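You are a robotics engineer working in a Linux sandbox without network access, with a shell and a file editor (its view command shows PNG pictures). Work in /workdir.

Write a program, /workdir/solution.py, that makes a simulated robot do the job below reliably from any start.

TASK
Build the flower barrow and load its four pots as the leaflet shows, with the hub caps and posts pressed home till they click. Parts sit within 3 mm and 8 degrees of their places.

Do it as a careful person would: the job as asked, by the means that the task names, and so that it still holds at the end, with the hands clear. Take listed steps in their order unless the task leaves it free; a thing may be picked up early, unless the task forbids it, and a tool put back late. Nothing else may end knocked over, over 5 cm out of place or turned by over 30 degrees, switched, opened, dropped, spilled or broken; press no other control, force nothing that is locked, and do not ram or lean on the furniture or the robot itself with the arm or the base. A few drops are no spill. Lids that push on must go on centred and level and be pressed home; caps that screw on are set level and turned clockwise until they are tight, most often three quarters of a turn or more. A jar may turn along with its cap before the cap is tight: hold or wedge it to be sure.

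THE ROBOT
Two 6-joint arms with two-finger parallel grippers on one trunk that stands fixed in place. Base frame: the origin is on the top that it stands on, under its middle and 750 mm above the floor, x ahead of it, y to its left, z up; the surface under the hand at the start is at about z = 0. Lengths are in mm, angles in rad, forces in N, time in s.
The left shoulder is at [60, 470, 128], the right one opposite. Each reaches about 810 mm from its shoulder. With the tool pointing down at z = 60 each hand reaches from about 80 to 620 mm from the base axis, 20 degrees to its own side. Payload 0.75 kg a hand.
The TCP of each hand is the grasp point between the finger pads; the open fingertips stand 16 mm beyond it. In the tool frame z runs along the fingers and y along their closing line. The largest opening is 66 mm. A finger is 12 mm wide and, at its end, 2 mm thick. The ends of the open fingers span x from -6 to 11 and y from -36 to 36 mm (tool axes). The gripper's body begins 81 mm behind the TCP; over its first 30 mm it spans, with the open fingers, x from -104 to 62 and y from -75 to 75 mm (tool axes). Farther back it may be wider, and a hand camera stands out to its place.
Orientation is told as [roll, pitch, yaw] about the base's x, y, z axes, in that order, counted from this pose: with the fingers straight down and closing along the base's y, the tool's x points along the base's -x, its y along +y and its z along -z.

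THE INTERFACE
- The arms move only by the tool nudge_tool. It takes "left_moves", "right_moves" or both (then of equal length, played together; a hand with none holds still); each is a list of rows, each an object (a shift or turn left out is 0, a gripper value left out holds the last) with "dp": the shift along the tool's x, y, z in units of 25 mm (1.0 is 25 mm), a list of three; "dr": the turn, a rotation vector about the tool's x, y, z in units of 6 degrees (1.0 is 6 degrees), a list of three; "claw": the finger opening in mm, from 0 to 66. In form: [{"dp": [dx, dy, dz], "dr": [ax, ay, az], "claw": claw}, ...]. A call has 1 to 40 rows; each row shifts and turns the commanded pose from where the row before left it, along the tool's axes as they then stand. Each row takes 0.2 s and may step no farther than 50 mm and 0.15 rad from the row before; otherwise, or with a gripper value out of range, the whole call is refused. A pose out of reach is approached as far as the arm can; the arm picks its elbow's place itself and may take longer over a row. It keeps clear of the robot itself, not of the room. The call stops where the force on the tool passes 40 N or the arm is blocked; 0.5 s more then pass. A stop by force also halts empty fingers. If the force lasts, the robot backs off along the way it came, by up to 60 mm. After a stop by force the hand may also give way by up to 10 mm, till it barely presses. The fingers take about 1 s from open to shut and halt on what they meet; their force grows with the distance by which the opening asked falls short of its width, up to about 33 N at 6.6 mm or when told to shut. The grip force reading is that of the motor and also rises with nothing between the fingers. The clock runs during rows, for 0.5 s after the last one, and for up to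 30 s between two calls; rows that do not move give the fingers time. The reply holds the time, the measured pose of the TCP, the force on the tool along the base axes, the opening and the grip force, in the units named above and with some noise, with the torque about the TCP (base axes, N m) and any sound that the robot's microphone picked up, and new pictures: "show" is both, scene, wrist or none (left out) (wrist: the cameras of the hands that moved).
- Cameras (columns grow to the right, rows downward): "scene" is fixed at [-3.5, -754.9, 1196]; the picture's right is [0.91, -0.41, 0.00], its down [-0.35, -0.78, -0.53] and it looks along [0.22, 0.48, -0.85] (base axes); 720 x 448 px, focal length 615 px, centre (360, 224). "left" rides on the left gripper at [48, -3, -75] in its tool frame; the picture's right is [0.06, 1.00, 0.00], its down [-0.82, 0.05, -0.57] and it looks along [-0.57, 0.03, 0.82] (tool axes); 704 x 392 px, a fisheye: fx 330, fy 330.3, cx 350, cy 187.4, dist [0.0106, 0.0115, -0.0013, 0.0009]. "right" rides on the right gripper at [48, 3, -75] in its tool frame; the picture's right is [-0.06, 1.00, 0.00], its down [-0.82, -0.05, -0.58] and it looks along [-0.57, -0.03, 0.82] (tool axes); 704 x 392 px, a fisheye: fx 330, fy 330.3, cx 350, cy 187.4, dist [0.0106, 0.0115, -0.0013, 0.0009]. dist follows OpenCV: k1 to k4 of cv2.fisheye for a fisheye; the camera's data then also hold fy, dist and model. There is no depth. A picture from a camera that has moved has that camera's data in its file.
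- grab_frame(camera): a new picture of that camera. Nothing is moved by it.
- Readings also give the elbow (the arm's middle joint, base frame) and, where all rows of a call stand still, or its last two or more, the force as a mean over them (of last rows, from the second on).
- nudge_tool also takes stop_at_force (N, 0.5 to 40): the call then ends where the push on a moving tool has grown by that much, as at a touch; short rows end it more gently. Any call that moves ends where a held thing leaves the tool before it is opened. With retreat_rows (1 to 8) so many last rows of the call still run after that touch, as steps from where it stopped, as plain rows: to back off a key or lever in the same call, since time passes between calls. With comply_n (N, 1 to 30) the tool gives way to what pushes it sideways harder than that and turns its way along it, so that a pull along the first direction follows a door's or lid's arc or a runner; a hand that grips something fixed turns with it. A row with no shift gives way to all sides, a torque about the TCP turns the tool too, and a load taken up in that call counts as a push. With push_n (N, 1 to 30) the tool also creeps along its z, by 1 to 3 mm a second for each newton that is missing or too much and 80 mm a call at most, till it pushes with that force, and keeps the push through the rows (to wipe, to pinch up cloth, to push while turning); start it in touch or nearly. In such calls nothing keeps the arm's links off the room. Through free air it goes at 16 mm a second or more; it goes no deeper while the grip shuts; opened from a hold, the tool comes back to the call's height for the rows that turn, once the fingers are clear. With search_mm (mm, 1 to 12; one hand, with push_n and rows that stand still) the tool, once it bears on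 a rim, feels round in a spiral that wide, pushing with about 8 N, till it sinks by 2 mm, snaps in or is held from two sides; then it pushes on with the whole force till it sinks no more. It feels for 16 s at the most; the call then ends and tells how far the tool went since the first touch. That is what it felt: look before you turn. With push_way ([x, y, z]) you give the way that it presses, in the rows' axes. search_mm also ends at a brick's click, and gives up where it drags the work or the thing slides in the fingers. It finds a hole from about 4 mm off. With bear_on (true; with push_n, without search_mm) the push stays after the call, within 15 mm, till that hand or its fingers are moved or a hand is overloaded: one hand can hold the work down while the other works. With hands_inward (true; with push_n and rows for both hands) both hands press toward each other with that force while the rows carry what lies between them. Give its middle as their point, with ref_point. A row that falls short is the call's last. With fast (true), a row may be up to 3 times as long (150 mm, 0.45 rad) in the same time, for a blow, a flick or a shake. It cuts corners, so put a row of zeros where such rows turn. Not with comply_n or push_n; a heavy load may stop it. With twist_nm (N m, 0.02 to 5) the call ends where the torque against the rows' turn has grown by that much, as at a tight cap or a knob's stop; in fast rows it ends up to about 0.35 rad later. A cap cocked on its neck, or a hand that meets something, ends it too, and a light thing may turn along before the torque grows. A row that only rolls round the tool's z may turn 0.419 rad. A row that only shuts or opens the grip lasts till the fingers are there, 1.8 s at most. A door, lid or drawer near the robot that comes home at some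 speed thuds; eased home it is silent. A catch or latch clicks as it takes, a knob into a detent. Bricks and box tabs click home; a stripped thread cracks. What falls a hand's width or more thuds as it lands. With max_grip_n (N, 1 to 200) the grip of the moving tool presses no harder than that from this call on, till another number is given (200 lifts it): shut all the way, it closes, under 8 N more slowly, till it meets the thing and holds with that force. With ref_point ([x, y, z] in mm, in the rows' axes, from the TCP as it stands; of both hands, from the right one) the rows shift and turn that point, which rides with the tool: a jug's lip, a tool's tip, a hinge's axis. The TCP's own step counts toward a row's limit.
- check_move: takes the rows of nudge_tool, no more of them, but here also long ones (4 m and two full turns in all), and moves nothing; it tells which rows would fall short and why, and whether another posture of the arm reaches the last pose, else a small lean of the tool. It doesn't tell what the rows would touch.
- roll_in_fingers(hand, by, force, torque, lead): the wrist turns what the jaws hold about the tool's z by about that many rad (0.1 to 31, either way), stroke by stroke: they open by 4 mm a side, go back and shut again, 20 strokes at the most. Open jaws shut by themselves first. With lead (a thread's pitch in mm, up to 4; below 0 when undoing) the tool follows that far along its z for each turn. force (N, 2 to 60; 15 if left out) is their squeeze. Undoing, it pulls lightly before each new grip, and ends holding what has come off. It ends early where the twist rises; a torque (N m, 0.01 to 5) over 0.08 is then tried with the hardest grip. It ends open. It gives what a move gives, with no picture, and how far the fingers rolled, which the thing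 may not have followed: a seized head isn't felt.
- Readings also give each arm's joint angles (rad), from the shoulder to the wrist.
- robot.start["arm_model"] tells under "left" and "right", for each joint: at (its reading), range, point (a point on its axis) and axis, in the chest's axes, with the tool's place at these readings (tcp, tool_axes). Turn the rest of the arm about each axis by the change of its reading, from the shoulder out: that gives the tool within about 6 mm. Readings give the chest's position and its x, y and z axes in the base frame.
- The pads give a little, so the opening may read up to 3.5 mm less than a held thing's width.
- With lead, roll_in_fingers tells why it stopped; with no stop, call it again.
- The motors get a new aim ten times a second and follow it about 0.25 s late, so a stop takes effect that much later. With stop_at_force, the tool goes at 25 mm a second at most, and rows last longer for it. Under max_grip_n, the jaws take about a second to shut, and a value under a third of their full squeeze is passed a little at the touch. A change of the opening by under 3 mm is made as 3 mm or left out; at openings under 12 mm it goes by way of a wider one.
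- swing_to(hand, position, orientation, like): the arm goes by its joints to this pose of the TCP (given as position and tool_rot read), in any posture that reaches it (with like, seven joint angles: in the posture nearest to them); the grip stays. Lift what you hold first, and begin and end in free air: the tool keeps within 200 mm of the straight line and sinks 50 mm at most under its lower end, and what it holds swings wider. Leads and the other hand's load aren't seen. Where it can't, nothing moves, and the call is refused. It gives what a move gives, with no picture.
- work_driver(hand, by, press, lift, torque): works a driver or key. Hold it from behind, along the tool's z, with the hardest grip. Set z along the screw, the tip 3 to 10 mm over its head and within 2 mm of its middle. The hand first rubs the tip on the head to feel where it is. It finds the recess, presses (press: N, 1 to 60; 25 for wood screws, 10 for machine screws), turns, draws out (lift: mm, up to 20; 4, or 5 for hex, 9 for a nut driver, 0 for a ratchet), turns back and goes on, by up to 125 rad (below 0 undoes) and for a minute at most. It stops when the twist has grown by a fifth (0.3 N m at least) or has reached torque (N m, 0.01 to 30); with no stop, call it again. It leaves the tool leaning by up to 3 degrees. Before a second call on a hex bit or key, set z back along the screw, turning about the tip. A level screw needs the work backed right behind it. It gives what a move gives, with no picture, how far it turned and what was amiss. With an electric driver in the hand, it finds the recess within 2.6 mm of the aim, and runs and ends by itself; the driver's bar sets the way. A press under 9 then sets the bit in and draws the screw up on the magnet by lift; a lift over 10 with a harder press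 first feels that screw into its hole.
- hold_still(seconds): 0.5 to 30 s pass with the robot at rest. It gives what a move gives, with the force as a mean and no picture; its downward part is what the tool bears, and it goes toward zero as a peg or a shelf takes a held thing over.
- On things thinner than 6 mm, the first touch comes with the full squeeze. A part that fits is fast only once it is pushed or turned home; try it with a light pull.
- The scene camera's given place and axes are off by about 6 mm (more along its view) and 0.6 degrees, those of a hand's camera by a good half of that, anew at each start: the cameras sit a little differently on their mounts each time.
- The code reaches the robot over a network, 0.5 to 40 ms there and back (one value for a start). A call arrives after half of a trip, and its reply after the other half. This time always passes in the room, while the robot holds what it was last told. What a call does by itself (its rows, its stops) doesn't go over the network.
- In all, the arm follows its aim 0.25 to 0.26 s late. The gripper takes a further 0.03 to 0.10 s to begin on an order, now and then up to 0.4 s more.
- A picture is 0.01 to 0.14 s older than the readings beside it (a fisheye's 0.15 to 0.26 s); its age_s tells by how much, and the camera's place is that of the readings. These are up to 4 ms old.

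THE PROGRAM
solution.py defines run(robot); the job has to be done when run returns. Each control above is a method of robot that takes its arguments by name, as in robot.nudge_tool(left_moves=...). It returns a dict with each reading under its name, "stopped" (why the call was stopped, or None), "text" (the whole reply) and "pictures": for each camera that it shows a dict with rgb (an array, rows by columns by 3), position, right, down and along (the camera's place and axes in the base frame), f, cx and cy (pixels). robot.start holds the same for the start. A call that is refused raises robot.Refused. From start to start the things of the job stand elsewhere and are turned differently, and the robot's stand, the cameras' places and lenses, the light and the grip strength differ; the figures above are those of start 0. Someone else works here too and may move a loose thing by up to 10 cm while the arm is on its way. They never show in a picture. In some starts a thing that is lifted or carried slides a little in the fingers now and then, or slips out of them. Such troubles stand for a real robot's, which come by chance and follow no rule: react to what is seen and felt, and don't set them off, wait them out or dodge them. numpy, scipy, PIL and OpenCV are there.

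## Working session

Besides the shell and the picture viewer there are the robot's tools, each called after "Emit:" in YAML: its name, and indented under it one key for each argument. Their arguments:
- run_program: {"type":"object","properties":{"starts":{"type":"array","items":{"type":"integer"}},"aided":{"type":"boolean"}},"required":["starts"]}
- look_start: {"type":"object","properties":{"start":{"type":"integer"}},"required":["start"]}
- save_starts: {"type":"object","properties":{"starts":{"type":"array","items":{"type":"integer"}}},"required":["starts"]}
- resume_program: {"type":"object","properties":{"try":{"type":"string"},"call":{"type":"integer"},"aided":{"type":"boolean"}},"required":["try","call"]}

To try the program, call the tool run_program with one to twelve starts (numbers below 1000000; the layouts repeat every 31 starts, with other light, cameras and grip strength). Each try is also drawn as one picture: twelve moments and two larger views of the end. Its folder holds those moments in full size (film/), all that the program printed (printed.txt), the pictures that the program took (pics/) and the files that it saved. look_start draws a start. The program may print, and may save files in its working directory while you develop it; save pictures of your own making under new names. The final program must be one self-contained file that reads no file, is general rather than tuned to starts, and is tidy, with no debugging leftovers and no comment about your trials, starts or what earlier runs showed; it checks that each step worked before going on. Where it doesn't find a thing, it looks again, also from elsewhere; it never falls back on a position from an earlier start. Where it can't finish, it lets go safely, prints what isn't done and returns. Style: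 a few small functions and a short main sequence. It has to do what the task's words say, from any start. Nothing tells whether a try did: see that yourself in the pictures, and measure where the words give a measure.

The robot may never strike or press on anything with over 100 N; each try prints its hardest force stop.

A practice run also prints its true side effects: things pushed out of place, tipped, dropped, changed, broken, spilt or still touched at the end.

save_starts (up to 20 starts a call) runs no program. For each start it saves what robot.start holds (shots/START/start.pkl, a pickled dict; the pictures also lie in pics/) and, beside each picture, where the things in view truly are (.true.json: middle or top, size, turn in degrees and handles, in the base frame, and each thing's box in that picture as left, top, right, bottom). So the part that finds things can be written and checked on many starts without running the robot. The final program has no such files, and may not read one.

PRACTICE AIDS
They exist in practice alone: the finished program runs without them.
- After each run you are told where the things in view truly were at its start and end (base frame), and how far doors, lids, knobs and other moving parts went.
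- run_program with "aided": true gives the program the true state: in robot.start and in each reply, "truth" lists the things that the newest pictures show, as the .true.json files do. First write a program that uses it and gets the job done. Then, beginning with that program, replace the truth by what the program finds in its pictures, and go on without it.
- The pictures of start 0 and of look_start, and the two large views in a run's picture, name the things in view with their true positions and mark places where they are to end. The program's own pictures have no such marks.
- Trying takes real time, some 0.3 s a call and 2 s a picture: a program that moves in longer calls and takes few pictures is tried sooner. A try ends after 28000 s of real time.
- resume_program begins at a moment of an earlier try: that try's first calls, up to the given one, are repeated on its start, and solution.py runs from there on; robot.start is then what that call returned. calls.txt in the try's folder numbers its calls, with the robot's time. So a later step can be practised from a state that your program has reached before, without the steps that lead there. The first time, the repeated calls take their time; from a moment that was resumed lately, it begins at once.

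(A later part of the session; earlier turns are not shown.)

```bash
cd /workdir; cat src/fa_seeing.py src/fb_finding.py
```

```text
# ---------------------------------------------------------------- looking

ROUGH = (12, 12, 2, 1, 1, 6)
LOOSE = (6, 6, 1.5, 0.6, 0.6, 4)
SHOVED = (6, 6, 1, 0.1, 0.1, 4)
NUDGED = (2, 2, 0.7, 0.15, 0.15, 1)
SEATED = (2, 2, 2, 3, 3, 3)
HELD = (1.5, 0.4, 1.5, 1.5, 4, 1)
END_ON = (0.1, 0.4, 0.1, 1.5, 0.1, 1)
SIDE_ON = (5, 0.2, 2, 0.5, 4, 0.2)
WATCHED = (4, 4, 3, 0.6, 0.6, 0.6)
WATCHED_BASE = (6, 6, 4, 0.6, 0.6, 4)


def calibrate_mount(arm):
    """Finds where the camera truly sits, from the open fingers in its picture."""
    view = arm.look()
    fit = Fit(view, fingers_shape(arm.width), arm.pose, (6, 6, 6, 0.2, 0.2, 0.2), Shape(), (30, 22, 16, 12, 8, 5, 3, 2, 2))
    arm.mount = inverse(fit.pose) @ view.pose


def vantage(target, distance, course, tilt, side):
    """The tool's pose from which the camera has a target in the free part of its picture."""
    facing = shift(*target) @ spin("z", course) @ spin("y", -tilt) @ spin("x", side)
    return facing @ DOWN @ shift(0.34 * distance - 48, 0, 75 - 0.94 * distance)


def viewpoints(cell, arm, targets, distances, tilts, clearance=35):
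    """Random tool poses, within reach and clear of everything, that look at these targets."""
    room, hand = cell.room(arm), cell.laden_hand(arm)
    for target in targets:
        tool = vantage(target, *cell.dice.uniform(*zip(distances, (-180, 180), tilts, (-18, 18))))
        joints = arm.backward(tool)
        if comfort(joints) > 0.12 and foot_gap(tool) > 20 and room.gap(arm.balls(joints, hand)) > clearance:
            yield tool


def imagined(arm, tool, scenery):
    """The camera as it would be with the tool at this pose, and all that would block its sight."""
    lens = copy(arm.view)
    lens.pose = tool @ arm.mount
    return lens, copy(scenery).include(fingers_shape(arm.width), tool)


def look_at(cell, things, arms, distances=(150, 280), across=None, clearance=25):
    """Goes to where one of these hands sees the most of all these things, best along the way across; gives that hand."""
    middle, ways = np.mean([apply(t.pose, t.kind.balls[:, :3].mean(0)) for t in things if t.kind is not BODY or len(things) == 1], 0), []
    for arm in arms:
        sceneries = [cell.scenery([thing]).include(arm.mate.hand_shape(arm.mate.joints)) for thing in things]
        for tool in islice(viewpoints(cell, arm, [middle] * 600, distances, (-55, 35), clearance), 25):
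            merit = 1 if across is None else (across @ unit((tool @ arm.mount)[:3, 3] - middle)) ** 2
            for thing, scenery in zip(things, sceneries):
                lens, cover = imagined(arm, tool, scenery)
                merit *= len(Edges(lens, thing.kind.shape, thing.pose, cover).points) ** (1 if thing is things[0] else 0.5)
            ways.append((merit / (1 + norm(arm.backward(tool) - arm.joints) / 10), arm, tool))
    if not ways:
        raise Trouble(f"no hand can get a look at the {things[0].name}")
    _, arm, tool = max(ways, key=first)
    cell.travel(arm, tool)
    return arm


def best_fit(view, shape, guess, spread, cover, starts, axes):
    """Fits a shape near the guess and, while that isn't clearly right, from these ever wider groups of starts."""
    def fit(start, reaches):
        return Fit(view, shape, start, spread, cover, reaches, axes)

    def merit(result):
        return result.quality ** 2 * result.count

    best = max(fit(guess, (3, 2)), fit(guess, (8, 5, 3, 2)), key=merit)
    for enough, group in zip((0.7, 0.55), starts):
        if best.quality < enough and not best.hidden:
            wide = fit(max((fit(guess @ axes @ start @ inverse(axes), (12, 8, 5, 3)) for start in group), key=merit).pose, (3, 2))
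            best = wide if merit(wide) > 1.3 * merit(best) else best
    return best


def search(cell, view, thing, spread, doubt=0):
    """The best fit of a thing that may be this far from where it is expected; the spread is in level axes."""
    pace = 0.05 * apart(view.pose, thing.pose)
    steps = np.arange(-(doubt // pace), doubt // pace + 1) * pace
    starts = [[shift(x, y) @ spin("z", a) for x, y, a in product(steps, steps, turns)] for turns in ((0,), (-6, 6)) if doubt]
    axes = inverse(thing.pose) @ shift(*thing.pose[:3, 3])
    return best_fit(view, cell.figure(thing), thing.pose, spread, cell.cover(view, cell.riders(thing)), starts, axes)


def sight(cell, view, thing, spread, doubt=0, alone=False):
    """Corrects where a thing stands, along with what carries it unless alone; gives the fit."""
    fit = search(cell, view, thing, spread, doubt)
    if fit.good:
        moved = thing if alone else thing.root
        moved.put(fit.pose @ inverse(thing.pose) @ moved.pose, moved.parent)
    return fit


def sight_load(cell, view, part, spread=HELD, slides=(4, 9)):
    """Corrects how a part lies in the fingers, where it may have slid and turned; gives the fit."""
    starts = [[shift(x, 0, z) @ spin("y", a) for x, z, a in product((-far, 0, far), (-far, 0, far), np.arange(-1, 1.1, 4 / far) * far * 3)]
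              for far in slides]
    fit = best_fit(view, part.kind.shape, part.pose, spread, cell.cover(view, [part]), starts, inverse(part.local) @ shift(*PINCH))
    if fit.good:
        part.put(fit.pose, part.parent)
    return fit


def slopes_of(image):
    """How steeply an image changes along its rows and along its columns."""
    return np.dstack([norm(np.atleast_3d(cv2.Sobel(image, cv2.CV_32F, *way))) for way in ((1, 0), (0, 1))])


def sight_rail(cell, view, rail):
    """Corrects the pose of a rail, seen from the side, by its even face and sharp outline; tells whether it was seen."""
    eye = apply(inverse(rail.pose), view.pose[:3, 3])
    x, z = np.meshgrid(np.arange(-112, 112.1, 0.5), np.arange(-22, 38.1, 0.5))
    spots = np.dstack([x, np.full_like(x, 2.6 * np.sign(eye[1])), z])
    rays, depth = unit(spots - eye).reshape(-1, 3), norm(spots - eye)
    hit = rail.kind.shape.cast(eye, rays)[0].reshape(x.shape)
    hidden = cell.cover(view, [rail]).cast(view.pose[:3, 3], rays @ rail.pose[:3, :3].T, 1)[0].reshape(x.shape) < depth
    shown = (view.shows(view.project(apply(rail.pose, spots))) & ~hidden)[..., None]
    face, whole = (cv2.GaussianBlur(np.float32(mask), (0, 0), 1.2) for mask in (abs(hit - depth) < 2.5, np.isfinite(hit)))
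    outline = (slopes_of(face) / 2 + slopes_of(whole)) * shown * np.where((z < 3) | (abs(x) > 83), 2, 1)[..., None]
    even, found = (face > 0.95)[..., None] * shown, []
    pattern = np.float32(outline / (outline.sum((0, 1)) + 300) - even / (2 * even.sum() + 600))[20:-20, 36:-36]
    for tilt in np.arange(-12, 12.1, 0.5):
        pose = rail.pose @ spin("y", tilt)
        edges = np.tanh(slopes_of(np.log(sample(view.rgb, view.project(apply(pose, spots))) + 20)) / 0.6)
        _, score, _, (i, j) = cv2.minMaxLoc(cv2.matchTemplate(edges, pattern, cv2.TM_CCORR))
        found.append((score, pose @ shift(i / 2 - 18, 0, j / 2 - 10)))
    score, pose = max(found, key=first)
    if score > 0.45:
        rail.put(pose, rail.parent)
    return score > 0.45


def solve_offsets(cell, sightings):
    """Finds the joint offsets, and the body's place, that best explain how the body was seen; gives the misfit."""
    body = cell["body"]

    def place(x):
        return shift(x[12], x[13]) @ body.pose @ turn("z", x[14] / 100)

    def misfit(x):
        offsets, back = dict(zip(cell.arms, x[:12].reshape(2, 6) / 100)), inverse(place(x))
        errors = [untwist(back @ arm.forward(raw + offsets[arm]) @ arm.mount @ seen) * [1.4, 1.4, 1.4, 130, 200, 250]
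                  for arm, raw, seen in sightings]
        return np.concatenate(errors + [x[:12] / np.tile([2.5, 1.2, 1.2, 4, 3, 4], 2)])

    best = least_squares(misfit, np.concatenate([arm.offsets * 100 for arm in cell.arms] + [np.zeros(3)]), loss="soft_l1")
    cell.left.offsets, cell.right.offsets = best.x[:12].reshape(2, 6) / 100
    body.local = place(best.x)
    return abs(best.fun).max()


def calibrate_joints(cell):
    """Each hand looks at the body from several sides; the readings are corrected till the views agree."""
    body, sightings, misfit = cell["body"], [], 99
    body.ground()
    for arm in cell.arms:
        tools = viewpoints(cell, arm, [apply(body.pose, (0, 0, 50))] * 600, (235, 320), (-35, 35), 25)
        choice, visited, seen = list(map(arm.backward, tools)), [arm.joints], 0
        while seen < 6 and len(visited) < min(seen + 6, len(choice)):
            visited.append(max(choice, key=lambda q: norm((q - visited) * [1, 1, 1, 1.5, 1, 0.5]).min()))
            cell.travel(arm, arm.forward(visited[-1]))
            view = arm.look()
            fit = search(cell, view, body, (30, 30, 12, 3, 3, 5), 30 if seen < 2 else 15)
            if fit.quality > 0.6 and fit.count > 100:
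                sightings.append((arm, arm.raw, inverse(view.pose) @ fit.pose))
                misfit, seen = solve_offsets(cell, sightings), seen + 1
        cell.park(arm)
        if seen < 4 or misfit > 12:
            raise Trouble(f"the {arm.name} hand's views of the body don't agree")


# ---------------------------------------------------------------- finding

def on_table(x, y):
    """Whether a thing may lie here."""
    reach = np.hypot(x - 60, abs(y) - 470)
    return (abs(x - 285) < 345) & (abs(y + 75) < 515) & (reach > 80) & (reach < 675) & (np.hypot(x, y) > 30)


TABLE = np.array([(x, y, 10.0) for x in range(-30, 620, 30) for y in range(-560, 440, 30)
                  if 105 < hypot(x - 60, abs(y) - 470) < 640 and hypot(x, y) > 55])


def leaflet_portrait(dice):
    """Points on the leaflet's white face, on its drawings and on the table before it; by colour."""
    def face(y, up):
        return np.c_[135 / 297 * up, y, 265 / 297 * up]

    across, up = dice.uniform((-210, 0), (210, 1), (150, 2)).T
    drawings = np.repeat([(100, 48), (-93, 50), (155, 128), (52, 128), (-45, 128), (-150, 128)], 10, axis=0)
    return {PRINT: face(across, 297 * up ** 1.5), WOOD: np.c_[-4 - 25 * up, across, 0 * up][:50],
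            INK: face(*(drawings + dice.normal(0, 6, drawings.shape)).T)}


def portrait(things, rest, dice):
    """Points on top of these things, with the first at rest, and on the table round them; by colour."""
    shape = Shape()
    for thing in things:
        shape.include(thing.kind.shape, rest @ inverse(things[0].pose) @ thing.pose)
    balls, eye = shape.balls, 5000 * Z
    spots = dice.uniform((balls[:, :3] - balls[:, 3:]).min(0) - 8, (balls[:, :3] + balls[:, 3:]).max(0) + 8, (9000, 3))
    rays = unit(spots * [1, 1, 0] - eye)
    (depth, colours), (wider, _), margin = shape.cast(eye, rays), shape.cast(eye, rays, 2), 5 + balls[:, 3].max() / 20
    around = shape.cast(eye, rays, margin)[0] + margin
    colours[np.isinf(wider) & np.isfinite(around)] = WOOD
    points = eye + rays * np.where(colours == WOOD, around, depth)[:, None]
    return {colour: dice.choice(points[colours == colour], 4 + int((colours == colour).sum() ** 0.5)) for colour in set(colours) - {0, PLAIN}}


def evidence(cell, view, things, colours):
    """For each colour a map of where it shows unexplained, of where it could, and of how far the sight is free."""
    height, width = view.rgb.shape[:2]
    pixels = np.dstack(np.meshgrid(np.arange(1.5, width, 4), np.arange(1.5, height, 4))).reshape(-1, 2)
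    depth, known = cell.cover(view, things).cast(view.pose[:3, 3], view.rays(pixels), 1.5)
    depth = np.minimum(depth, 2000) * view.shows(pixels, 6)
    depth, known = (cv2.resize(m.reshape(height // 4, -1).astype(np.float32), (width, height), interpolation=cv2.INTER_NEAREST) for m in (depth, known))
    maps = {}
    for colour in colours:
        tint = view.tints[PALE if colour == WOOD and WHITE not in colours and PRINT not in colours else colour]
        tint = cv2.dilate(tint, np.ones((3, 3))) / np.float32(255)
        telling = np.maximum(tint * (colour in (MOSS, PINK, PURPLE, GREEN, BLUE)), 1 - view.tints[DARK] / np.float32(255))
        telling *= (known == 0) if colour == WOOD else (known != colour) & (known != PRINT)
        maps[colour] = cv2.merge([telling * (2 * tint - 1), telling, depth])
    return maps


def placed(places, points):
    """The points, for each (x, y, heading)."""
    c, s = np.cos(places[:, 2:]), np.sin(places[:, 2:])
    x, y, z = points.T
    return np.dstack([places[:, :1] + c * x - s * y, places[:, 1:2] + s * x + c * y, 0 * c + z])


def likeness(views, maps, looks, places):
    """How well the pictures bear out a portrait at each of these places, from -1 to 1."""
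    scores = []
    for colour, points in looks.items():
        points, total = placed(places, points), 0
        for view, its_maps in zip(views, maps):
            read = sample(its_maps[colour], view.project(points))
            total += (read[..., :2] * (read[..., 2:] > norm(points - view.pose[:3, 3])[..., None] - 3)).mean(1) / len(views)
        scores.append(1.3 * total[:, 0] / (total[:, 1] + 0.3))
    return np.where(on_table(*places.T[:2]), 0.75 * np.average(scores, 0, [len(points) for points in looks.values()]) + 0.25 * np.min(scores, 0), -1)


def seeds(views, maps, looks, dice):
    """Places (x, y, heading) that put a point of a portrait on a pixel of its colour."""
    places = [np.zeros((1, 3))]
    for (view, its_maps), colour in product(zip(views, maps), set(looks) - {WOOD, PALE}):
        pixels = np.argwhere((its_maps[colour][..., 0] > 0.3) & (its_maps[colour][..., 2] > 150))[:, ::-1]
        pixels = dice.permutation(pixels)[:6000]
        points, rays, eye = dice.choice(looks[colour], len(pixels)), view.rays(pixels), view.pose[:3, 3]
        spots = eye + rays * ((points[:, 2] - eye[2]) / np.minimum(rays[:, 2], -0.01))[:, None]
        angles = dice.uniform(-pi, pi, len(pixels))
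        middles = spots[:, :2] @ [1, 1j] - points[:, :2] @ [1, 1j] * np.exp(1j * angles)
        found = np.c_[middles.real, middles.imag, angles]
        places.append(found[on_table(middles.real, middles.imag)][:1200 // len(views)])
    return np.vstack(places)


def likely_places(views, maps, looks, dice):
    """The few places, best first, where a portrait suits the pictures: (likeness, pose)."""
    size = max(norm(points[:, :2]).max() for points in looks.values())
    places = seeds(views, maps, looks, dice)
    for jitter in np.array([0.2, 0.12, 0.08, 0.05, 0.03, 0.02, 0.01, 0]) * (size + 15):
        scores, best = likeness(views, maps, looks, places), []
        left = np.argsort(-scores)[:400]
        while len(left) and len(best) < 6 + jitter * 150 / (size + 15):
            best.append(left[0])
            gaps = places[left] - places[left[0]]
            left = left[norm(gaps[:, :2]) + size * abs(np.sin(gaps[:, 2] / 2)) > max(8, jitter)]
        places, scores = places[best], scores[best]
        steps = dice.standard_t(2, (len(best), 500 // len(best), 3)) * [jitter, jitter, jitter / size] / 2
        steps[:, 1, 2], steps[:, :2, :2], steps[:, 0, 2] = pi, 0, 0
        found, places = places, (places[:, None] + steps).reshape(-1, 3)
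    return [(score, shift(x, y) @ turn("z", angle)) for score, (x, y, angle) in zip(scores, found)]


def guesses(cell, view, thing):
    """Where a lost thing may be, by this view: (likeness, carrier, pose on it). At first all things stand upright."""
    group = [thing] + [t for t in cell.riders(thing) if t is not thing and not t.lost]
    found = [(0.8, parent, local) for parent, local in thing.homes]
    for rest in thing.kind.rests[:None if cell.ready else 1]:
        looks = portrait(group, rest, cell.dice)
        turns, odds = EITHER_WAY if thing.kind is BODY else UPRIGHT, 1 if rest is thing.kind.rests[0] else 0.8
        for score, place in likely_places([view], [evidence(cell, view, group, looks)], looks, cell.dice)[:3]:
            if score > 0.25 and all(apart(place @ rest, parent.pose @ local) > 15 for parent, local in thing.homes):
                found += [(score * odds, None, place @ s @ rest) for s in turns]
    return found


def detect(cell, views, thing):
    """Puts a thing where its colours and edges suit these views best; gives the share of its edges that are seen there."""
    best = (0.2, 0, thing.parent, thing.local)
    for view in views:
        for score, thing.parent, thing.local in guesses(cell, view, thing):
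            thing.lost = False
            fit = search(cell, view, thing, SEATED if thing.parent else ROUGH)
            thing.put(fit.pose, thing.parent)
            merit = score * fit.quality * fit.count ** 0.1 * (fit.count >= 14)
            best = max(best, (merit, fit.quality, thing.parent, thing.local), key=first)
    _, quality, thing.parent, thing.local = best
    return quality


def still_there(cell, view, thing):
    """Tells whether a thing is plainly seen about where it was last."""
    fit = search(cell, view, thing, SEATED if thing.parent else ROUGH)
    if fit.quality > 0.72 and fit.count > 50:
        thing.put(fit.pose, thing.parent)
        return True
    return False


def find(cell, views, thing):
    """Seeks a lost thing in these views and, in doubt, takes a closer look."""
    if thing.kind is LEAFLET:
        looks = leaflet_portrait(cell.dice)
        score, place = likely_places(views, [evidence(cell, view, [thing], looks) for view in views], looks, cell.dice)[0]
        thing.local, thing.lost = (place, False) if score > 0.14 else (thing.local, True)
        return
    if still_there(cell, views[-1], thing):
        thing.lost = False
        return
    quality = detect(cell, views, thing)
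    thing.lost = True
    if quality and (quality < 0.72 or thing.parent is None and thing.pose[2, 2] < 0.9):
        quality = detect(cell, [look_at(cell, [thing], cell.free_arms, (190, 330)).look()], thing)
    thing.lost = quality < 0.5


def in_sight(view, cover):
    """How well a view shows each spot of the table, from 0 to 1."""
    eye = view.pose[:3, 3]
    depth, rays = norm(TABLE - eye), unit(TABLE - eye)
    shown = view.shows(view.project(TABLE), 22) & (cover.cast(eye, rays, 5)[0] > depth)
    return shown * np.clip((-rays[:, 2] - 0.55) / 0.15, 0, 1) * np.clip((660 - depth) / 100, 0, 1)


def look_round(cell, odds):
    """Takes a picture of those spots of the table that have the best odds."""
    ways = []
    for arm in cell.free_arms:
        scenery = cell.scenery().include(arm.mate.hand_shape(arm.mate.joints))
        for tool in viewpoints(cell, arm, cell.dice.choice(TABLE, 250, p=odds / odds.sum()), (300, 450), (-35, 20)):
            ways.append((odds @ in_sight(*imagined(arm, tool, scenery)) / (1 + norm(arm.backward(tool) - arm.joints) / 20), arm, tool))
    if not ways:
        raise Trouble("no hand can get a look at the table")
    _, arm, tool = max(ways, key=first)
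    cell.travel(arm, tool)
    return arm.look()


def survey(cell, things, least=1):
    """Looks over the table, first around where these things were, till all of them are found."""
    odds, views = 0.01 + sum(np.exp(-norm(TABLE - thing.pose[:3, 3]) / 50) for thing in things), []
    for thing in things:
        thing.lost = True
    while any(thing.lost for thing in things):
        if len(views) == 16:
            raise Trouble(f"the {next(thing.name for thing in things if thing.lost)} can't be found")
        views.append(look_round(cell, odds))
        odds = odds * (1 - 0.9 * in_sight(views[-1], cell.cover(views[-1])))
        for thing in things * (len(views) >= least):
            if thing.lost:
                find(cell, views if len(views) == least or thing.kind is LEAFLET else views[-1:], thing)
```

```bash
cd /workdir; cat src/d_arm.py; cat dev/wrap.py | head -150
```

```text
# ---------------------------------------------------------------- the arms

DOWN = np.diag([-1.0, 1, -1, 1])
PINCH = np.array([3.5, 0, 11])
UPPER_ARM, CRANK, FOREARM, HAND, OPEN = 305.94, 0.1974, 300.0, 200.0, 66
LOWEST = np.array([-2.9, -1.7, 0.45, -2.9, 0.28, -2.95])
HIGHEST = np.array([2.9, 1.15, 3.0, 2.9, 2.12, 2.95])
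STIFFNESS = np.array([300.0, 300, 300, 140, 140, 100])
HAND_BALLS = np.array(
    [(x, y, -93, 20) for x in (-12, 12) for y in np.linspace(-66, 66, 7)]
    + [(x, y, z, 20) for x, z in ((-96, -114), (-74, -126), (-46, -128)) for y in (-12, 12)]
    + [(51, 0, -86, 19), (32, 0, -92, 12), (-8, 0, -124, 36), (0, 0, -160, 42), (0, 0, -200, 48)], float)


def grip(pinch, tilt=0.0):
    """The tool's pose that pinches at this point along y; with a tilt it comes from -x, camera low."""
    return shift(*pinch) @ spin("y", -tilt) @ DOWN @ shift(*-PINCH)


@cache
def hand_balls(opening):
    """Balls (x, y, z, radius) that cover the hand with a little to spare."""
    balls = [HAND_BALLS]
    for side, depth in product(SIDES, (15.5, 10, 3, -6, -17, -30, -45, -62)):
        a, b, c, d = np.array(finger_section(depth, opening, side))
        corners = [a, b, c, d] + [(a + b) / 2, (c + d) / 2, (b + d) / 2] * (depth < 0)
        balls.append(np.c_[corners, np.full(len(corners), 1.5 + (15.5 - depth) / 20)])
    return np.vstack(balls)


def move_balls(pose, balls):
    moved = balls.copy()
    moved[:, :3] = apply(pose, balls[:, :3])
    return moved


def foot_gap(tool):
    """How much nearer the robot lets a hand come to its feet."""
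    x, y, z = apply(tool, [(0, 27, -72), (0, -27, -72)]).T
    return norm(np.c_[x - 60, abs(y) - 470, np.maximum(z - 35, 0)]).min() - 158


def comfort(joints):
    """How far the joints are from the ends of their useful ranges."""
    return -1.0 if joints is None else min((joints - LOWEST).min(), (HIGHEST - joints).min())


class Arm:
    """One arm. Its joints and pose are the true ones: the readings plus the calibrated offsets."""

    parent = None

    def __init__(self, robot, name, clicks):
        self.robot, self.name, self.side = robot, name, 1 if name == "right" else -1
        self.shoulder = np.array([60, -470 * self.side, 128.0])
        self.offsets, self.learnt = np.zeros(6), np.zeros((2, 6))
        self.mount = shift(48, 3 * self.side, -75) @ spin("z", 3.35 * self.side) @ spin("y", -35.06) @ spin("z", 90)
        self.mate = self.aim = self.wanted = self.view = None
        self.claw, self.clicks, self.shunned = OPEN, clicks, []
        self.read(robot.start)

    def links(self, joints):
        """The elbow's place and the tool's pose."""
        q = joints * [self.side, 1, 1, self.side, 1, self.side]
        elbow = shift(*self.shoulder) @ turn("z", q[0]) @ turn("y", q[1]) @ shift(60, 0, 300)
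        wrist = elbow @ turn("y", q[2]) @ shift(z=FOREARM) @ turn("z", q[3]) @ turn("y", q[4])
        return elbow[:3, 3], wrist @ turn("z", q[5]) @ shift(z=HAND)

    def forward(self, joints):
        return self.links(joints)[1]

    def backward(self, pose):
        """The joint angles for a tool pose, or None if it is too far."""
        x, y, z = pose[:3, 3] - HAND * pose[:3, 2] - self.shoulder
        far = hypot(x, y, z)
        if not 60 < far < UPPER_ARM + FOREARM - 0.5:
            return None
        waist = atan2(y, x)
        shoulder = atan2(hypot(x, y), z) - acos((UPPER_ARM ** 2 + far ** 2 - FOREARM ** 2) / (2 * UPPER_ARM * far)) - CRANK
        elbow = pi - acos((UPPER_ARM ** 2 + FOREARM ** 2 - far ** 2) / (2 * UPPER_ARM * FOREARM)) + CRANK
        rest = turn("y", -shoulder - elbow) @ turn("z", -waist) @ pose
        return np.array([self.side * waist, shoulder, elbow, self.side * atan2(rest[1, 2], rest[0, 2]),
                         acos(max(-1, min(1, rest[2, 2]))), self.side * atan2(rest[2, 1], -rest[2, 0])])

    def jacobian(self, joints):
        """The tool's shift and turn, in its own axes, for each joint's turn."""
        back = inverse(self.forward(joints))
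        return np.column_stack([untwist(back @ self.forward(joints + d)) * 1e4 for d in np.eye(6) * 1e-4])

    def balls(self, joints, hand):
        """Balls that cover the forearm and, given in the tool's axes, the hand and its load."""
        elbow, tool = self.links(joints)
        wrist = tool[:3, 3] - HAND * tool[:3, 2]
        forearm = wrist + np.outer(np.linspace(0.15, 1, 6), elbow - wrist)
        return np.vstack([move_balls(tool, hand), np.c_[forearm, [48, 42, 38, 38, 42, 55]]])

    def filled(self, tools, opening):
        """The balls that the arm fills at these tool poses."""
        return np.vstack([self.balls(self.backward(tool), hand_balls(min(OPEN, round(opening)))) for tool in tools])

    def read(self, reply):
        roll, pitch, yaw = reply[self.name + "_tool_rot"]
        self.told = shift(*reply[self.name + "_position"]) @ turn("z", yaw) @ turn("y", pitch) @ turn("x", roll) @ DOWN
        self.posture = list(reply[self.name + "_joint angles"])
        self.raw = np.delete(self.posture, 2)
        finer = self.backward(self.told)
        if finer is not None and abs(finer - self.raw).max() < 0.02:
            self.raw = finer
        self.width = reply[self.name + "_grip_width"]

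    def call(self, control, **arguments):
        """Calls the robot, and takes in the readings of both arms and what was heard."""
        try:
            reply = getattr(self.robot, control)(**arguments)
        except self.robot.Refused as refusal:
            raise Trouble(f"a move of the {self.name} arm was refused: {refusal}") from refusal
        heard = " ".join(line for line in reply["text"].splitlines() if "heard" in line)
        self.clicks += [self.name] * (heard.count("snap") + heard.count("click"))
        del self.clicks[:heard.count("pop")]
        fault = reply["stopped"] or "out of reach" in reply["text"] and "short of its goal"
        for arm in self, self.mate:
            arm.read(reply)
            arm.aim = None if fault else arm.aim
        if fault:
            raise Trouble(f"the {self.name} arm was {fault}")
        return reply

    @property
    def joints(self):
        return self.raw + self.offsets

    @property
    def pose(self):
        return self.forward(self.joints)

    def slack(self, joints):
        """How far the aim has to lead each joint against its friction, when it turns down and when up."""
        elbow, tool = self.links(joints)
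        load = 0.0083 * norm((elbow - self.shoulder)[:2]) + 0.0132 * norm((tool[:3, 3] - HAND * tool[:3, 2] - self.shoulder)[:2])
        return self.learnt + np.array([[-3, -12 - 4.2 * load, -14, -3, -4, -3], [3, -2, 2, 3, 3, 3]]) / 1000

    def relax(self):
        """Stops pressing and stays where it is, with an aim that is known."""
        self.aim, self.wanted = self.forward(self.raw + self.slack(self.joints).mean(0)), None
        rot = self.aim @ DOWN
        angles = [atan2(rot[2, 1], rot[2, 2]), atan2(-rot[2, 0], hypot(rot[0, 0], rot[1, 0])), heading(rot)]
        try:
            self.call("swing_to", hand=self.name, position=self.aim[:3, 3].tolist(), orientation=angles, like=self.posture)
        except Trouble:
            self.aim = self.told

    def send(self, aims, rest=2, **options):
        """Plays rows through these aims for the motors, then rests."""
        rows = []
        for aim in aims:
            step = untwist(inverse(self.aim) @ aim)
            count = int(max(norm(step[:3]) / 48, norm(step[3:]) / 0.145)) + 1
            for _ in range(count):
                rows.append({"dp": (step[:3] / count / 25).tolist(), "dr": (np.degrees(step[3:]) / count / 6).tolist()})
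                self.aim = self.aim @ twist(step / count)
                step[:3] = step[:3] @ twist(step / count)[:3, :3]
        rows += [{} for _ in range(rest)]
        for first in range(0, len(rows), 40):
            reply = self.call("nudge_tool", **{self.name + "_moves": rows[first:first + 40]}, **options)
        return reply

    def follow(self, path, free=True, **options):
        """Leads the joints through a path, making up for their friction; in free air it learns that friction."""
        if self.aim is None:
            self.relax()
        aims, before = [], self.joints if free or self.wanted is None else self.wanted
        for joints in path:
            down, up = self.slack(joints)
            way = np.clip((joints - before) / 0.0006, -1, 1)
            lead = (up + down) / 2 + way * (up - down) / 2 - self.offsets
            aims += [self.forward(before + lead)] * (not aims) + [self.forward(joints + lead)]
            before = joints
        self.wanted = None
        self.send(aims, **options)
        if free and apart(self.pose, self.forward(before)) > 30:
            raise Trouble(f"the {self.name} arm has met something")
        if free:
            lesson = np.clip(before - self.joints, -0.012, 0.012) * np.array([0.45 - 0.2 * way, 0.45 + 0.2 * way])
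            self.learnt = np.clip(self.learnt + lesson, -0.025, 0.025)

    def strained(self, pose, force, point=PINCH):
        """The joint angles to aim for so as to press with this force at a point of the tool."""
        joints, push = self.backward(pose), force @ pose[:3, :3]
        if comfort(joints) < -0.07:
            raise Trouble(f"the {self.name} arm can't reach its work")
        return joints + self.jacobian(joints).T @ np.concatenate([push, np.cross(point, push)]) / 1000 / STIFFNESS

    def press(self, steps, point=PINCH):
        """Goes through (pose, force) steps in touch with something."""
        path = [self.strained(pose, force, point) for pose, force in steps]
        self.follow(path, free=False)
        self.wanted = path[-1]

    def push(self, way, force, rows=10, **options):
        """Creeps along a direction till the tool pushes with this force."""
        self.aim = None
        self.send([], rows, push_n=force, push_way=(way @ self.told[:3, :3]).tolist(), **options)

    def line(self, goal, step=12.0):
        """The joints along the straight way to a pose."""
        start = self.pose
        change = untwist(inverse(start) @ goal)
        count = int(max(norm(change[:3]) / step, norm(change[3:]) / 0.08)) + 1
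        path = [self.backward(start @ twist(change * (i + 1) / count)) for i in range(count)]
        if min(map(comfort, path)) < -0.07 or abs(np.diff([self.joints] + path, axis=0)).max() > 0.5:
            raise Trouble(f"the {self.name} arm can't go straight to its goal")
        if (move_balls(goal, HAND_BALLS) @ [0, 0, 1, -1]).min() < -3:
            raise Trouble(f"the {self.name} hand would meet the table")
        return path

    def slide(self, goal, step=12.0, **options):
        return self.follow(self.line(goal, step), **options)

    def settle(self, goal, tolerance, tries=3, points=(PINCH,), lax=np.zeros(3)):
        """Goes to a pose in free air and corrects till these points are near their places; along lax it matters less."""
        for _ in range(tries):
            errors = apply(self.pose, points) - apply(goal, points)
            if norm(errors - 0.6 * np.outer(errors @ lax, lax)).max() < tolerance:
                return
            self.slide(goal)

    def set_claw(self, opening):
        self.claw = opening
        self.call("nudge_tool", **{self.name + "_moves": [{"claw": float(opening)}, {}, {}]})

    def hand_shape(self, joints):
        """The hand and the forearm, as they block the other hand's sight."""
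        shape = Shape().include(fingers_shape(self.width), self.forward(joints))
        for *centre, radius in self.balls(joints, HAND_BALLS):
            shape.solid(centre + radius * np.vstack([np.eye(3), -np.eye(3)]) * 1.3, DARK)
        return shape

    def look(self):
        picture = self.send([], show="wrist")["pictures"][self.name]
        hands = self.mate.hand_shape(self.mate.joints).include(fingers_shape(self.width), self.pose)
        self.view = View(picture, self.pose @ self.mount, hands)
        return self.view


"""dev harness: tracing, overlays, truth comparison, state dumps"""
import os; os.environ['OMP_NUM_THREADS']='1'; os.environ['OPENBLAS_NUM_THREADS']='1'
import sys,time,pickle,traceback,json,numpy as np,cv2
import barrow as B
from base import watchdog
np.set_printoptions(precision=1,suppress=True,linewidth=200)
class S: calls=0; t=0; depth=0; truth=[]; n=0; cell=None; f=None; t0=time.time(); view=None; last={}; quiet=0; troubles=[]; failed=[]; done=[]; pecks=[]
def log(*a):
    if S.f is None: S.f=open('log.txt','a'); os.makedirs('o',exist_ok=True)
    print('%4d %6.1f '%(S.calls,S.t)+'  '*S.depth+' '.join(str(x) for x in a),file=S.f,flush=True)
class Proxy:
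    def __init__(s,r): s.r=r; s.start=r.start; s.Refused=r.Refused
    def __getattr__(s,n):
        if n.startswith('__') or n=='r': raise AttributeError(n)
        f=getattr(s.r,n)
        def call(**k):
            if S.calls>S.limit: raise KeyboardInterrupt('call limit')
            o=f(**k); S.calls+=1; S.t=o.get('t',S.t); S.last=o
            if o.get('pictures'): S.truth=o.get('truth') or []
            extra=[l for l in o['text'].split('\n') if not l.startswith(('left_','right_','t:','chest','left joints','right joints'))]
            if o.get('stopped') or any(w in o['text'].lower() for w in ('click','sound','thud','short','heard')): log('!!',o.get('stopped'),'|'.join(extra)[:400])
            return o
        return call
    def __getstate__(s): return {}
CENTRE={id(B.BODY):((21,0,27),'barrow body'),id(B.BLOCK):((0,0,10),'drilled block'),id(B.WHEEL):((0,0,0),'pink wheel'),id(B.CAP):((0,0,8),'hub cap'),id(B.LEAFLET):((96,0,132),'leaflet'),
 id(B.RAIL):((0,0,8.2),'picket rail'),id(B.POST):((0,0,54),'awning post'),id(B.AWNING):((0,0,11.5),'striped awning'),id(B.SIGN):((0,0,7.5),'shop sign')}
for n,k in B.POTS.items(): CENTRE[id(k)]=((0,0,25),n.replace(' ',' flower '))
def true_of(t):
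    if id(t.kind) not in CENTRE: return None
    c,n=CENTRE[id(t.kind)]; p=B.apply(t.pose,c); c=[x for x in S.truth if n in x['name']]
    if not c: return None
    x=min(c,key=lambda x:B.norm(np.array(x['centre'])-p)); return p,x
def cmp(t):
    r=true_of(t)
    if r is None: return ''
    p,x=r; m=180 if t.kind is not B.BODY else 360
    return ' [est-true %s yaw %.1f tilt %.1f/%s]'%(p-x['centre'],(np.degrees(B.heading(t.pose))-x['yaw']-90*(t.kind is B.LEAFLET)+m/2)%m-m/2,np.degrees(np.arccos(np.clip(t.pose[2,2],-1,1))),x.get('tilt'))
def six(P): v=B.untwist(P); return np.r_[v[:3],np.degrees(v[3:])]
def nm(a):
    if isinstance(a,(B.Thing,B.Arm,B.Job)): return a.name
    if isinstance(a,np.ndarray) and a.shape==(4,4): return str(a[:3,3])
    if isinstance(a,(int,float,str)): return str(a)[:12]
    if isinstance(a,list) and a and isinstance(a[0],B.Thing): return ','.join(t.name for t in a)
    return ''
def trace(name,after=None,owner=B):
    if not hasattr(owner,name): return
    f=getattr(owner,name)
    def g(*a,**k):
        log(name,*[x for x in map(nm,a) if x]); S.depth+=1
        try:
            r=f(*a,**k)
            if after: after(r,*a)
            return r
        except B.Trouble as e:
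            if not hasattr(e,'logged'): e.logged=1; log('TROUBLE',e); S.troubles.append('%d:%s'%(S.calls,str(e)[4:50]))
            raise
        finally: S.depth-=1
    setattr(owner,name,g)
def draw(view,shape,pose,cover,col):
    if not hasattr(view,'img'): return
    try: e=B.Edges(view,shape,pose,cover)
    except Exception: return
    for p in e.pixels(pose): cv2.circle(view.img,(int((p[0]*2+.5)*8),int((p[1]*2+.5)*8)),8,col,-1,cv2.LINE_AA,3)
    cv2.imwrite('o/%03d.jpg'%view.n,view.img,[cv2.IMWRITE_JPEG_QUALITY,85])
def dumpcell():
    c=S.cell; pn=lambda p:getattr(p,'name',None)
    return dict(things=[(t.name,t.local,pn(t.parent)) for t in c.things],more=[(t.lost,[(pn(p),l) for p,l in t.homes]) for t in c.things],
        arms=[{k:v for k,v in a.__dict__.items() if k not in('robot','view','mate')} for a in c.arms],extra={k:v for k,v in c.__dict__.items() if k not in('things','arms','left','right','robot','done','handled')})
def kind_of(n): return B.POTS[n] if n in B.POTS else B.UNSEEN if n=='unknown' else getattr(B,[w for w in n.split() if isinstance(getattr(B,w.upper(),0),B.Kind)][0].upper())
def loadcell(c,d):
    c.things=[B.Thing(n,kind_of(n),L) for n,L,p in d['things']]
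    P=lambda p:c.left if p=='left' else c.right if p=='right' else c[p] if p else None
    for t,(n,L,p) in zip(c.things,d['things']): t.parent=P(p)
    for t,(lost,homes) in zip(c.things,d.get('more',[])): t.lost=lost; t.homes=[(P(p),l) for p,l in homes]
    for a,x in zip(c.arms,d['arms']): a.__dict__.update(x)
    c.__dict__.update(d.get('extra',{}))
    for a in c.arms: a.clicks=c.clicks
def force(arm): return np.array(S.last.get(arm.name+'_force',(0,0,0)))
def install(limit=2500):
    S.limit=limit
    _V=B.View.__init__
    def V(s,picture,*a): _V(s,picture,*a); s.picture=picture
    B.View.__init__=V
    _look=B.Arm.look
    def look(s,*a,**k):
        v=_look(s,*a,**k); S.n+=1; v.n=S.n; S.view=v; v.truth=S.truth
        v.img=cv2.resize(v.picture['rgb'][...,::-1],None,fx=2,fy=2,interpolation=cv2.INTER_CUBIC)
        log('LOOK #%d'%v.n,s.name); cv2.imwrite('o/%03d.jpg'%v.n,v.img,[cv2.IMWRITE_JPEG_QUALITY,85])
        pic=dict(v.picture); pic['rgb']=cv2.imencode('.png',pic['rgb'])[1]
        pickle.dump(dict(pic=pic,pose=v.pose,arm=s.name,cell=dumpcell(),truth=S.truth,call=S.calls),open('o/%03d.pkl'%v.n,'wb')); return v
    B.Arm.look=look
    _follow=B.Arm.follow
    def follow(s,path,*a,**k):
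        try: return _follow(s,path,*a,**k)
        finally:
            g=getattr(s,'goal',None); G=g[0] if g else s.forward(path[-1]); log('move',s.name[0],len(path),'to',B.apply(G,B.PINCH),'err',B.apply(s.pose,B.PINCH)-B.apply(G,B.PINCH),'rot',six(B.inverse(G)@s.pose)[3:],'F',force(s),'w',s.width,'push %s'%g[1] if g else '')
    B.Arm.follow=follow
    _claw=B.Arm.set_claw
    def claw(s,w,**k): _claw(s,w,**k); log('claw',s.name[0],w,'->',s.width,'F',force(s))
    B.Arm.set_claw=claw
    def sighted(f):
        def g(cell,view,thing,*a,**k):
            before=thing.pose; r=f(cell,view,thing,*a,**k)
            if S.quiet: return r
            P=S.fit.pose
            log(f.__name__,thing.name,'q %.2f n %d'%(S.fit.quality,S.fit.count),'moved',six(B.inverse(before)@P),cmp(B.Thing('',thing.kind,P)))
            draw(view,cell.figure(thing),P,cell.cover(view,cell.riders(thing)),(0,255,255) if thing.parent in cell.arms else (0,0,255)); return r
        return g
    for n in ('search','sight_load'): setattr(B,n,sighted(getattr(B,n)))
    _sr=B.sight_rail
    def sr(cell,view,t):
        before=t.pose; r=_sr(cell,view,t); log('sight_rail',r,'moved',six(B.inverse(before)@t.pose),cmp(t)); draw(view,t.kind.shape,t.pose,cell.cover(view,[t]),(0,255,255)); return r
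    B.sight_rail=sr
    _bf=B.best_fit
    def bf(*a,**k): S.fit=_bf(*a,**k); return S.fit
    B.best_fit=bf
    _detect=B.detect
    def detect(cell,views,t):
        S.quiet=1
        try: q=_detect(cell,views,t)
        finally: S.quiet=0
        keep=S.truth; S.truth=[x for v in views for x in v.truth]
        log('detect',t.name,'q %.2f %s on %s'%(q,t.pose[:3,3],nm(t.parent)),cmp(t)); S.truth=keep; return q
    B.detect=detect
    def offs(s):
        if S.fitting and S.fitting.part.parent is s: log('   offsets',*S.fitting.offsets(),'mateF',force(s.mate))
    _press=B.Arm.press
    def press(s,steps,*a):
        s.goal=steps[-1]
        try: _press(s,steps,*a)
        finally: s.goal=None
        offs(s)
    B.Arm.press=press; S.fitting=None
    _push=B.Arm.push
    def push(s,way,f,*a,**k):
        p=s.pose
        try: _push(s,way,f,*a,**k)
        finally: log('PUSH',s.name[0],f,'moved',B.apply(s.pose,B.PINCH)-B.apply(p,B.PINCH),'rot',six(B.inverse(p)@s.pose)[3:],'F',force(s)); offs(s)
    B.Arm.push=push
    _relax=B.Arm.relax
    def relax(s):
        p=s.pose; _relax(s); log('relax',s.name[0],'moved',B.apply(s.pose,B.PINCH)-B.apply(p,B.PINCH),'F',force(s),'REFUSED' if s.aim is s.told else '')
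    B.Arm.relax=relax
    def after(n):
        def g(r,s,*a):
            S.fitting=s; log('->',n,r,'offsets',*s.offsets())
            if n=='peck': S.pecks.append(s.part.name[0].upper() if r else s.part.name[0])
        return g
    for n in ('peck','push_home','look','witness','approach','home','back_out','watch'): trace(n,after(n),B.Fitting)
    for n in TRACED: trace(n)
```

```bash
cd /workdir; cat src/c_vision.py; sed -n 95,223p src/b_shapes.py
```

```text
# ---------------------------------------------------------------- pictures

HUES = {WOOD: (0, 0, 0.045), WHITE: (-0.07, 0.12, 0.05), GREY: (-0.15, 0.3, 0.06), TAN: (0.14, -0.2, 0.07),
        GREEN: (-0.52, 0, 0.14), MOSS: (-0.38, -0.45, 0.12), PINK: (0.65, 0.33, 0.18), BLUE: (-0.41, 0.54, 0.13),
        PURPLE: (0.2, 0.6, 0.14), YELLOW: (0.16, -0.85, 0.17)}


def sigmoid(x):
    return 1 / (1 + np.exp(-np.clip(x, -30, 30)))


def sample(image, pixels):
    pixels = pixels.astype(np.float32)
    return cv2.remap(image, pixels[..., 0], pixels[..., 1], cv2.INTER_LINEAR, borderMode=cv2.BORDER_REPLICATE)


def tints_of(rgb):
    """How much (0 to 255) each pixel is of each colour; the table's own hue tells the cast of the light."""
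    r, g, b = cv2.split(cv2.GaussianBlur(rgb, (0, 0), 0.7))
    red, blue, odds = np.log((r + 6) / (g + 6)), np.log((b + 6) / (g + 6)), {}
    dark, bright, glare = sigmoid((68 - np.maximum(np.maximum(r, g), b)) / 7), sigmoid((r - 248) / 2), sigmoid((g - 248) / 2)
    lit, cast = np.column_stack([hue[dark + bright < 0.1][::7] for hue in (red, blue)]), np.array([0.16, -0.27])
    for width in (0.06, 0.04, 0.03):
        weights = np.exp(-0.5 * (norm(lit - cast) / width) ** 2)
        cast = (weights @ lit + 30 * cast) / (weights.sum() + 30)
    red, blue = red - float(cast[0]), blue - float(cast[1])
    for colour, (its_red, its_blue, width) in HUES.items():
        far = (np.minimum(np.maximum(red, its_red), red + 0.35 * bright) - its_red) ** 2 + (blue - its_blue) ** 2
        odds[colour] = np.exp(-np.minimum(far / (2 * width ** 2), 30)) * (1 - (glare if colour in (WOOD, WHITE, TAN, PINK) else bright))
        odds[colour] += glare * (colour in (WOOD, WHITE))
    total = sum(odds.values()) + 1e-3
    tints = {colour: odds[colour] / total * (1 - dark * (colour < GREEN)) for colour in odds}
    pale = tints[WOOD] + tints[WHITE]
    tints |= {DARK: dark, PALE: pale, PRINT: tints[WHITE], INK: 1 - pale}
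    return {colour: cv2.convertScaleAbs(tint, alpha=255) for colour, tint in tints.items()}


class View:
    """A hand camera's picture, taken from a pose, with the shape of the hands that block its sight."""

    def __init__(self, picture, pose, hands):
        self.rgb, self.pose, self.hands = picture["rgb"].astype(np.float32), pose, hands
        self.focal = np.array([picture["f"], picture["fy"]])
        self.centre, self.lens = np.array([picture["cx"], picture["cy"]]), picture["dist"]
        self.tints = tints_of(self.rgb)

    def bend(self, angle):
        square, (k1, k2, k3, k4) = angle * angle, self.lens
        return angle * (1 + square * (k1 + square * (k2 + square * (k3 + square * k4))))

    def project(self, points):
        seen = apply(inverse(self.pose), points)
        radius = norm(seen[..., :2])[..., None] + 1e-9
        return seen[..., :2] / radius * self.bend(np.arctan2(radius, seen[..., 2:])) * self.focal + self.centre

    def rays(self, pixels):
        flat = (pixels - self.centre) / self.focal
        angle = radius = norm(flat)[..., None] + 1e-9
        for _ in range(4):
            angle = angle * radius / self.bend(angle)
        return np.concatenate([flat / radius * np.sin(angle), np.cos(angle)], -1) @ self.pose[:3, :3].T

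    def shows(self, pixels, margin=4):
        inside = (pixels > margin) & (pixels < np.array(self.rgb.shape[1::-1]) - margin)
        return inside.all(-1) & (norm(pixels - self.centre) < 339 - margin)


class Edges:
    """The edge points of a shape that a view should show, and the colours on either side of them."""

    def __init__(self, view, shape, pose, cover):
        self.view, eye = view, apply(inverse(pose), view.pose[:3, 3])
        points, tangents = shape.outline(eye)
        pixels, depth = view.project(apply(pose, points)), norm(points - eye)
        along = view.project(apply(pose, points + tangents / 2)) - pixels
        keep = np.flatnonzero(view.shows(pixels) & (norm(along) * depth / view.focal[0] > 0.12))
        rays = unit(points[keep] - eye)
        keep = keep[(shape.cast(eye, rays, -0.25)[0] > depth[keep] - 0.5)
                    & (cover.cast(view.pose[:3, 3], rays @ pose[:3, :3].T, 0.8)[0] > depth[keep] - 1.5)]
        patches = np.c_[pixels[keep] // 3, (np.arctan2(*along[keep].T) + 0.5) % pi // 0.8]
        keep = keep[np.unique(patches, axis=0, return_index=True)[1]]
        self.points, self.along = points[keep], unit(along[keep])
        self.across = self.along[:, ::-1] * [1, -1]
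        beside = [shape.cast(eye, view.rays(pixels[keep] + k * self.across) @ pose[:3, :3])[1] for k in (-1.8, 1.8, -3.8, 3.8)]
        self.sides = np.where(np.equal(beside[:2], beside[2:]), beside[:2], PLAIN)

    def pixels(self, pose):
        return self.view.project(apply(pose, self.points))

    def match(self, pose, reach):
        """Where the picture has an edge within reach of each point, and how well that suits."""
        steps, pixels = np.arange(-reach - 3, reach + 4.0), self.pixels(pose)
        lines = pixels[:, None] + steps[:, None] * self.across[:, None]
        profile = sum(sample(self.view.rgb, lines + k * self.along[:, None]) for k in (-1.2, 0, 1.2)) / 3
        rise = norm(profile[:, 2:] - profile[:, :-2])
        inner, light = rise[:, 2:-2], (profile[:, 2:-4] + profile[:, 4:-2]).mean(2) / 2
        score = np.tanh(inner / (light + 25) / 0.3) * ((inner >= rise[:, 1:-3]) & (inner > rise[:, 3:-1]) & (inner > 5))
        for colour in set(self.sides.flat) - set(range(GREEN)):
            tint, sides = sample(self.view.tints[colour], lines) / 255, (np.s_[:-6], np.s_[6:])
            shaded = np.maximum(tint, sample(self.view.tints[DARK], lines) / 350) if colour == BLUE else tint
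            for i in (0, 1):
                mine = self.sides[i] == colour
                score[mine] *= shaded[mine, sides[i]] * (1 - 0.85 * tint[mine, sides[1 - i]] * (self.sides[1 - i][mine, None] == 0))
        best, rows = (score * np.exp(-0.5 * (steps[3:-3] / (0.6 * reach + 0.5)) ** 2)).argmax(1), np.arange(len(score))
        a, b, c = (rise[rows, best + k] for k in (1, 2, 3))
        offset = steps[best + 3] + np.clip((a - c) / 2 / np.minimum(a - 2 * b + c, -1e-3), -0.6, 0.6)
        return pixels + offset[:, None] * self.across, score[rows, best] * (score[rows, best] > 0.08)


class Fit:
    """A shape's pose, fitted to a view's edges from a guess with a given spread (mm and degrees, in these axes)."""

    def __init__(self, view, shape, guess, spread, cover, reaches, axes=np.eye(4)):
        guess, axes = rigid(guess), rigid(axes)
        self.pose, self.quality, self.count, self.good, self.hidden = guess, 0.0, 0, False, True
        prior = np.diag(1 / (np.array(spread) * ([1] * 3 + [pi / 180] * 3)) ** 2)

        def moved(six):
            return self.pose @ axes @ twist(six) @ inverse(axes)

        for stage, reach in enumerate(reaches):
            if stage % 2 == 0:
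                edges = Edges(view, shape, self.pose, cover)
            if len(edges.points) < 8:
                return
            found, weights = edges.match(self.pose, reach)

            def misfit(pose):
                return ((edges.pixels(pose) - found) * edges.across).sum(1)

            errors, sizes = misfit(self.pose), [0.05] * 3 + [5e-4] * 3
            slopes = np.column_stack([(misfit(moved(d)) - errors) / d.sum() for d in np.diag(sizes)])
            for narrowing in (2, 3.5, 5, 6.5):
                scale = max(0.5, reach / narrowing)
                trust = weights / (1 + (errors / scale) ** 2) ** 1.5
                trust /= max(0.6, scale) ** 2 * max(1, trust.sum() / 60)
                pull = slopes.T @ (trust * errors) + prior @ untwist(inverse(guess @ axes) @ self.pose @ axes)
                self.pose = moved(-np.linalg.solve(slopes.T @ (slopes * trust[:, None]) + prior, pull))
                errors = misfit(self.pose)
        matched = (abs(errors) < 1) & (weights > 0)
        self.quality, self.count = matched.mean(), matched.sum()
        self.good, self.hidden = self.quality >= 0.5 and self.count >= 14, len(matched) < 24


        depth, colour = np.full(len(rays), np.inf), np.zeros(len(rays), int)
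        depth[ray[hits]], colour[ray[hits]] = enter[hits], self.colours[solid[hits]]
        return depth, colour


def body_shape():
    s = Shape(3)
    s.box((-120, 120), (-40, 40), (43, 54), GREEN)
    s.box((-64, -46), (-40, 40), (0, 43), GREEN)
    for k in SIDES:
        for x, y, radius in ((108, 0, 3.7), (65, 32, 2.8), (65, -32, 2.8), (25, 0, 15), (75, 0, 15)):
            s.ring((k * x, y, 53.8), Z, radius)
        s.tube((-55, 40 * k, 30), (-55, 52 * k, 30), 8, rims=(0, 1))
        s.tube((-55, 52 * k, 30), (-55, 68 * k, 30), 3, rims=(0, 1))
        s.tube((95, 30 * k, 0), (95, 30 * k, 43), 6, GREEN, rims=(1, 0))
        s.tube((120, 28 * k, 48.5), (162, 28 * k, 48.5), 3.7, rims=(0, 1))
    return s


def block_shape():
    s = Shape(4)
    s.box((-85, 85), (-100, 100), (0, 20), TAN)
    return s


def wheel_shape():
    s = Shape(2.5)
    s.tube(-4 * Z, 4 * Z, 29, PINK)
    for k, radius in product(SIDES, (25.9, 23.6, 3.7)):
        s.ring(4 * k * Z, Z, radius)
    return s


def cap_shape():
    s = Shape(1.5)
    s.tube(0 * Z, 11.8 * Z, 8.9, BLUE)
    s.tube(11.8 * Z, 16 * Z, (8.9, 5), BLUE, rims=(0, 1))
    return s


def pot_shape(clay, flowers):
    s = Shape(2.5)
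    s.tube(0 * Z, 26 * Z, (12.2, 18.6), clay, rims=(1, 0))
    s.tube(26 * Z, 35.2 * Z, (21, 21.5), clay)
    s.tube(35 * Z, 35.3 * Z, 19.6, MOSS, rims=(0, 1), sides=False)
    s.tube(36 * Z, 48 * Z, 16, rims=(0, 0), sides=False)
    s.tube(47 * Z, 48.5 * Z, 11, flowers, rims=(0, 0), sides=False)
    return s


def rail_shape():
    s, pitch = Shape(2.5), 12.46
    s.box((-85, 85), (-3, 3), (0, 5), WHITE, edges=False)
    s.box((-85, 85), (-3, 3), (15.3, 18.4), WHITE, edges=False)
    top = np.array([(-4.1, 0, 18.4), (-4.1, 0, 20.3), (0, 0, 24.5), (4.1, 0, 20.3), (4.1, 0, 18.4)])
    window = np.array([(4.1, 0, 5), (4.1, 0, 15.3), (pitch - 4.1, 0, 15.3), (pitch - 4.1, 0, 5), (4.1, 0, 5)])
    for x in (np.arange(14) - 6.5) * pitch:
        s.prism(np.vstack([top[1:4], top[::4] - 13.4 * Z]) + (x, -2.5, 0), 5 * Y, WHITE, edges=False)
        for corner in top[1:4] + x * X:
            s.line(corner - 2.5 * Y, corner + 2.5 * Y)
        for k, outline in product(SIDES, [top] + [window] * bool(x < 80)):
            s.path(outline + (x, 2.5 * k, 0))
    for k in SIDES:
        s.path([(85, 3 * k, 0), (-85, 3 * k, 0), (-85, 3 * k, 18.4), (85, 3 * k, 18.4), (85, 3 * k, 0)])
        s.line((85 * k, -3, 0), (85 * k, 3, 0))
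        s.tube((65 * k, 0, -8), (65 * k, 0, 0), 2.2, rims=(1, 0))
    return s


def post_shape():
    s = Shape(2.5)
    s.tube(0 * Z, 105 * Z, 6, TAN)
    s.tube(105 * Z, 116 * Z, 2.4, rims=(0, 0))
    s.tube(-8 * Z, 0 * Z, 3, rims=(0, 0))
    return s


def awning_shape():
    s = Shape(3)
    s.box((-122, 122), (-12, 12), (11, 23), WHITE)
    for k in SIDES:
        slope = [(0, y * k, z) for y, z in ((12, 22.2), (29.5, 12.3), (29.5, 9.3), (12, 19.2))]
        s.prism(slope - 122 * X, 244 * X, WHITE)
        s.box((-122, 122), sorted((27.5 * k, 29.5 * k)), (0, 11.2), edges=False)
        s.line((-122, 29.5 * k, 0), (122, 29.5 * k, 0))
        s.ring((108 * k, 0, 23), Z, 2.6)
        s.line((-10.3, 2.3 * k, 23), (10.3, 2.3 * k, 23), 1.5)
        s.line((10.3 * k, -2.3, 23), (10.3 * k, 2.3, 23), 1.5)
        for x in np.arange(-3, 4) * 32.55 - 8.15:
            s.prism(slope + x * X + 0.05 * Z, 16.3 * X, PINK, edges=False)
            s.line(slope[0] + x * X, slope[1] + x * X)
            s.line(slope[0] + (x + 16.3) * X, slope[1] + (x + 16.3) * X)
    return s


def sign_shape():
    s = Shape(2)
    s.box((-35, 35), (-2, 2), (0, 24), GREEN)
    s.box((-10, 10), (-2, 2), (-9, 0), GREEN)
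    return s


def leaflet_shape():
    s = Shape(8)
    s.prism([(0, -210, 0), (135, -210, 265), (193, -210, 0)], 420 * Y, PRINT, edges=False)
    return s


def finger_section(depth, opening, side):
    """The corners of a finger's cross-section at this tool z."""
    back = (15.5 - depth) / 50.5
    xs = max(-1.4 - 18.4 * back, -24), min(8.4 + 10 * back, 24)
    ys = -0.1 + 5.1 * back, min(2 + 22 * back, 33)
    return [(x, side * (opening / 2 + y), depth) for x in xs for y in ys]


def fingers_shape(opening):
    s = Shape(2)
    for side in SIDES:
        tip, middle = finger_section(15.5, opening, side), finger_section(-35, opening, side)
        root = [(x, side * (opening / 2 + y), -70) for x in (-32, 34) for y in (7, 45)]
        s.solid(np.array(tip + middle), DARK)
        s.solid(np.array(middle + root), DARK)
        s.line(tip[0], tip[2], 0.7)
        s.line(tip[0], middle[0])
        s.line(tip[3], middle[3])
    return s
```

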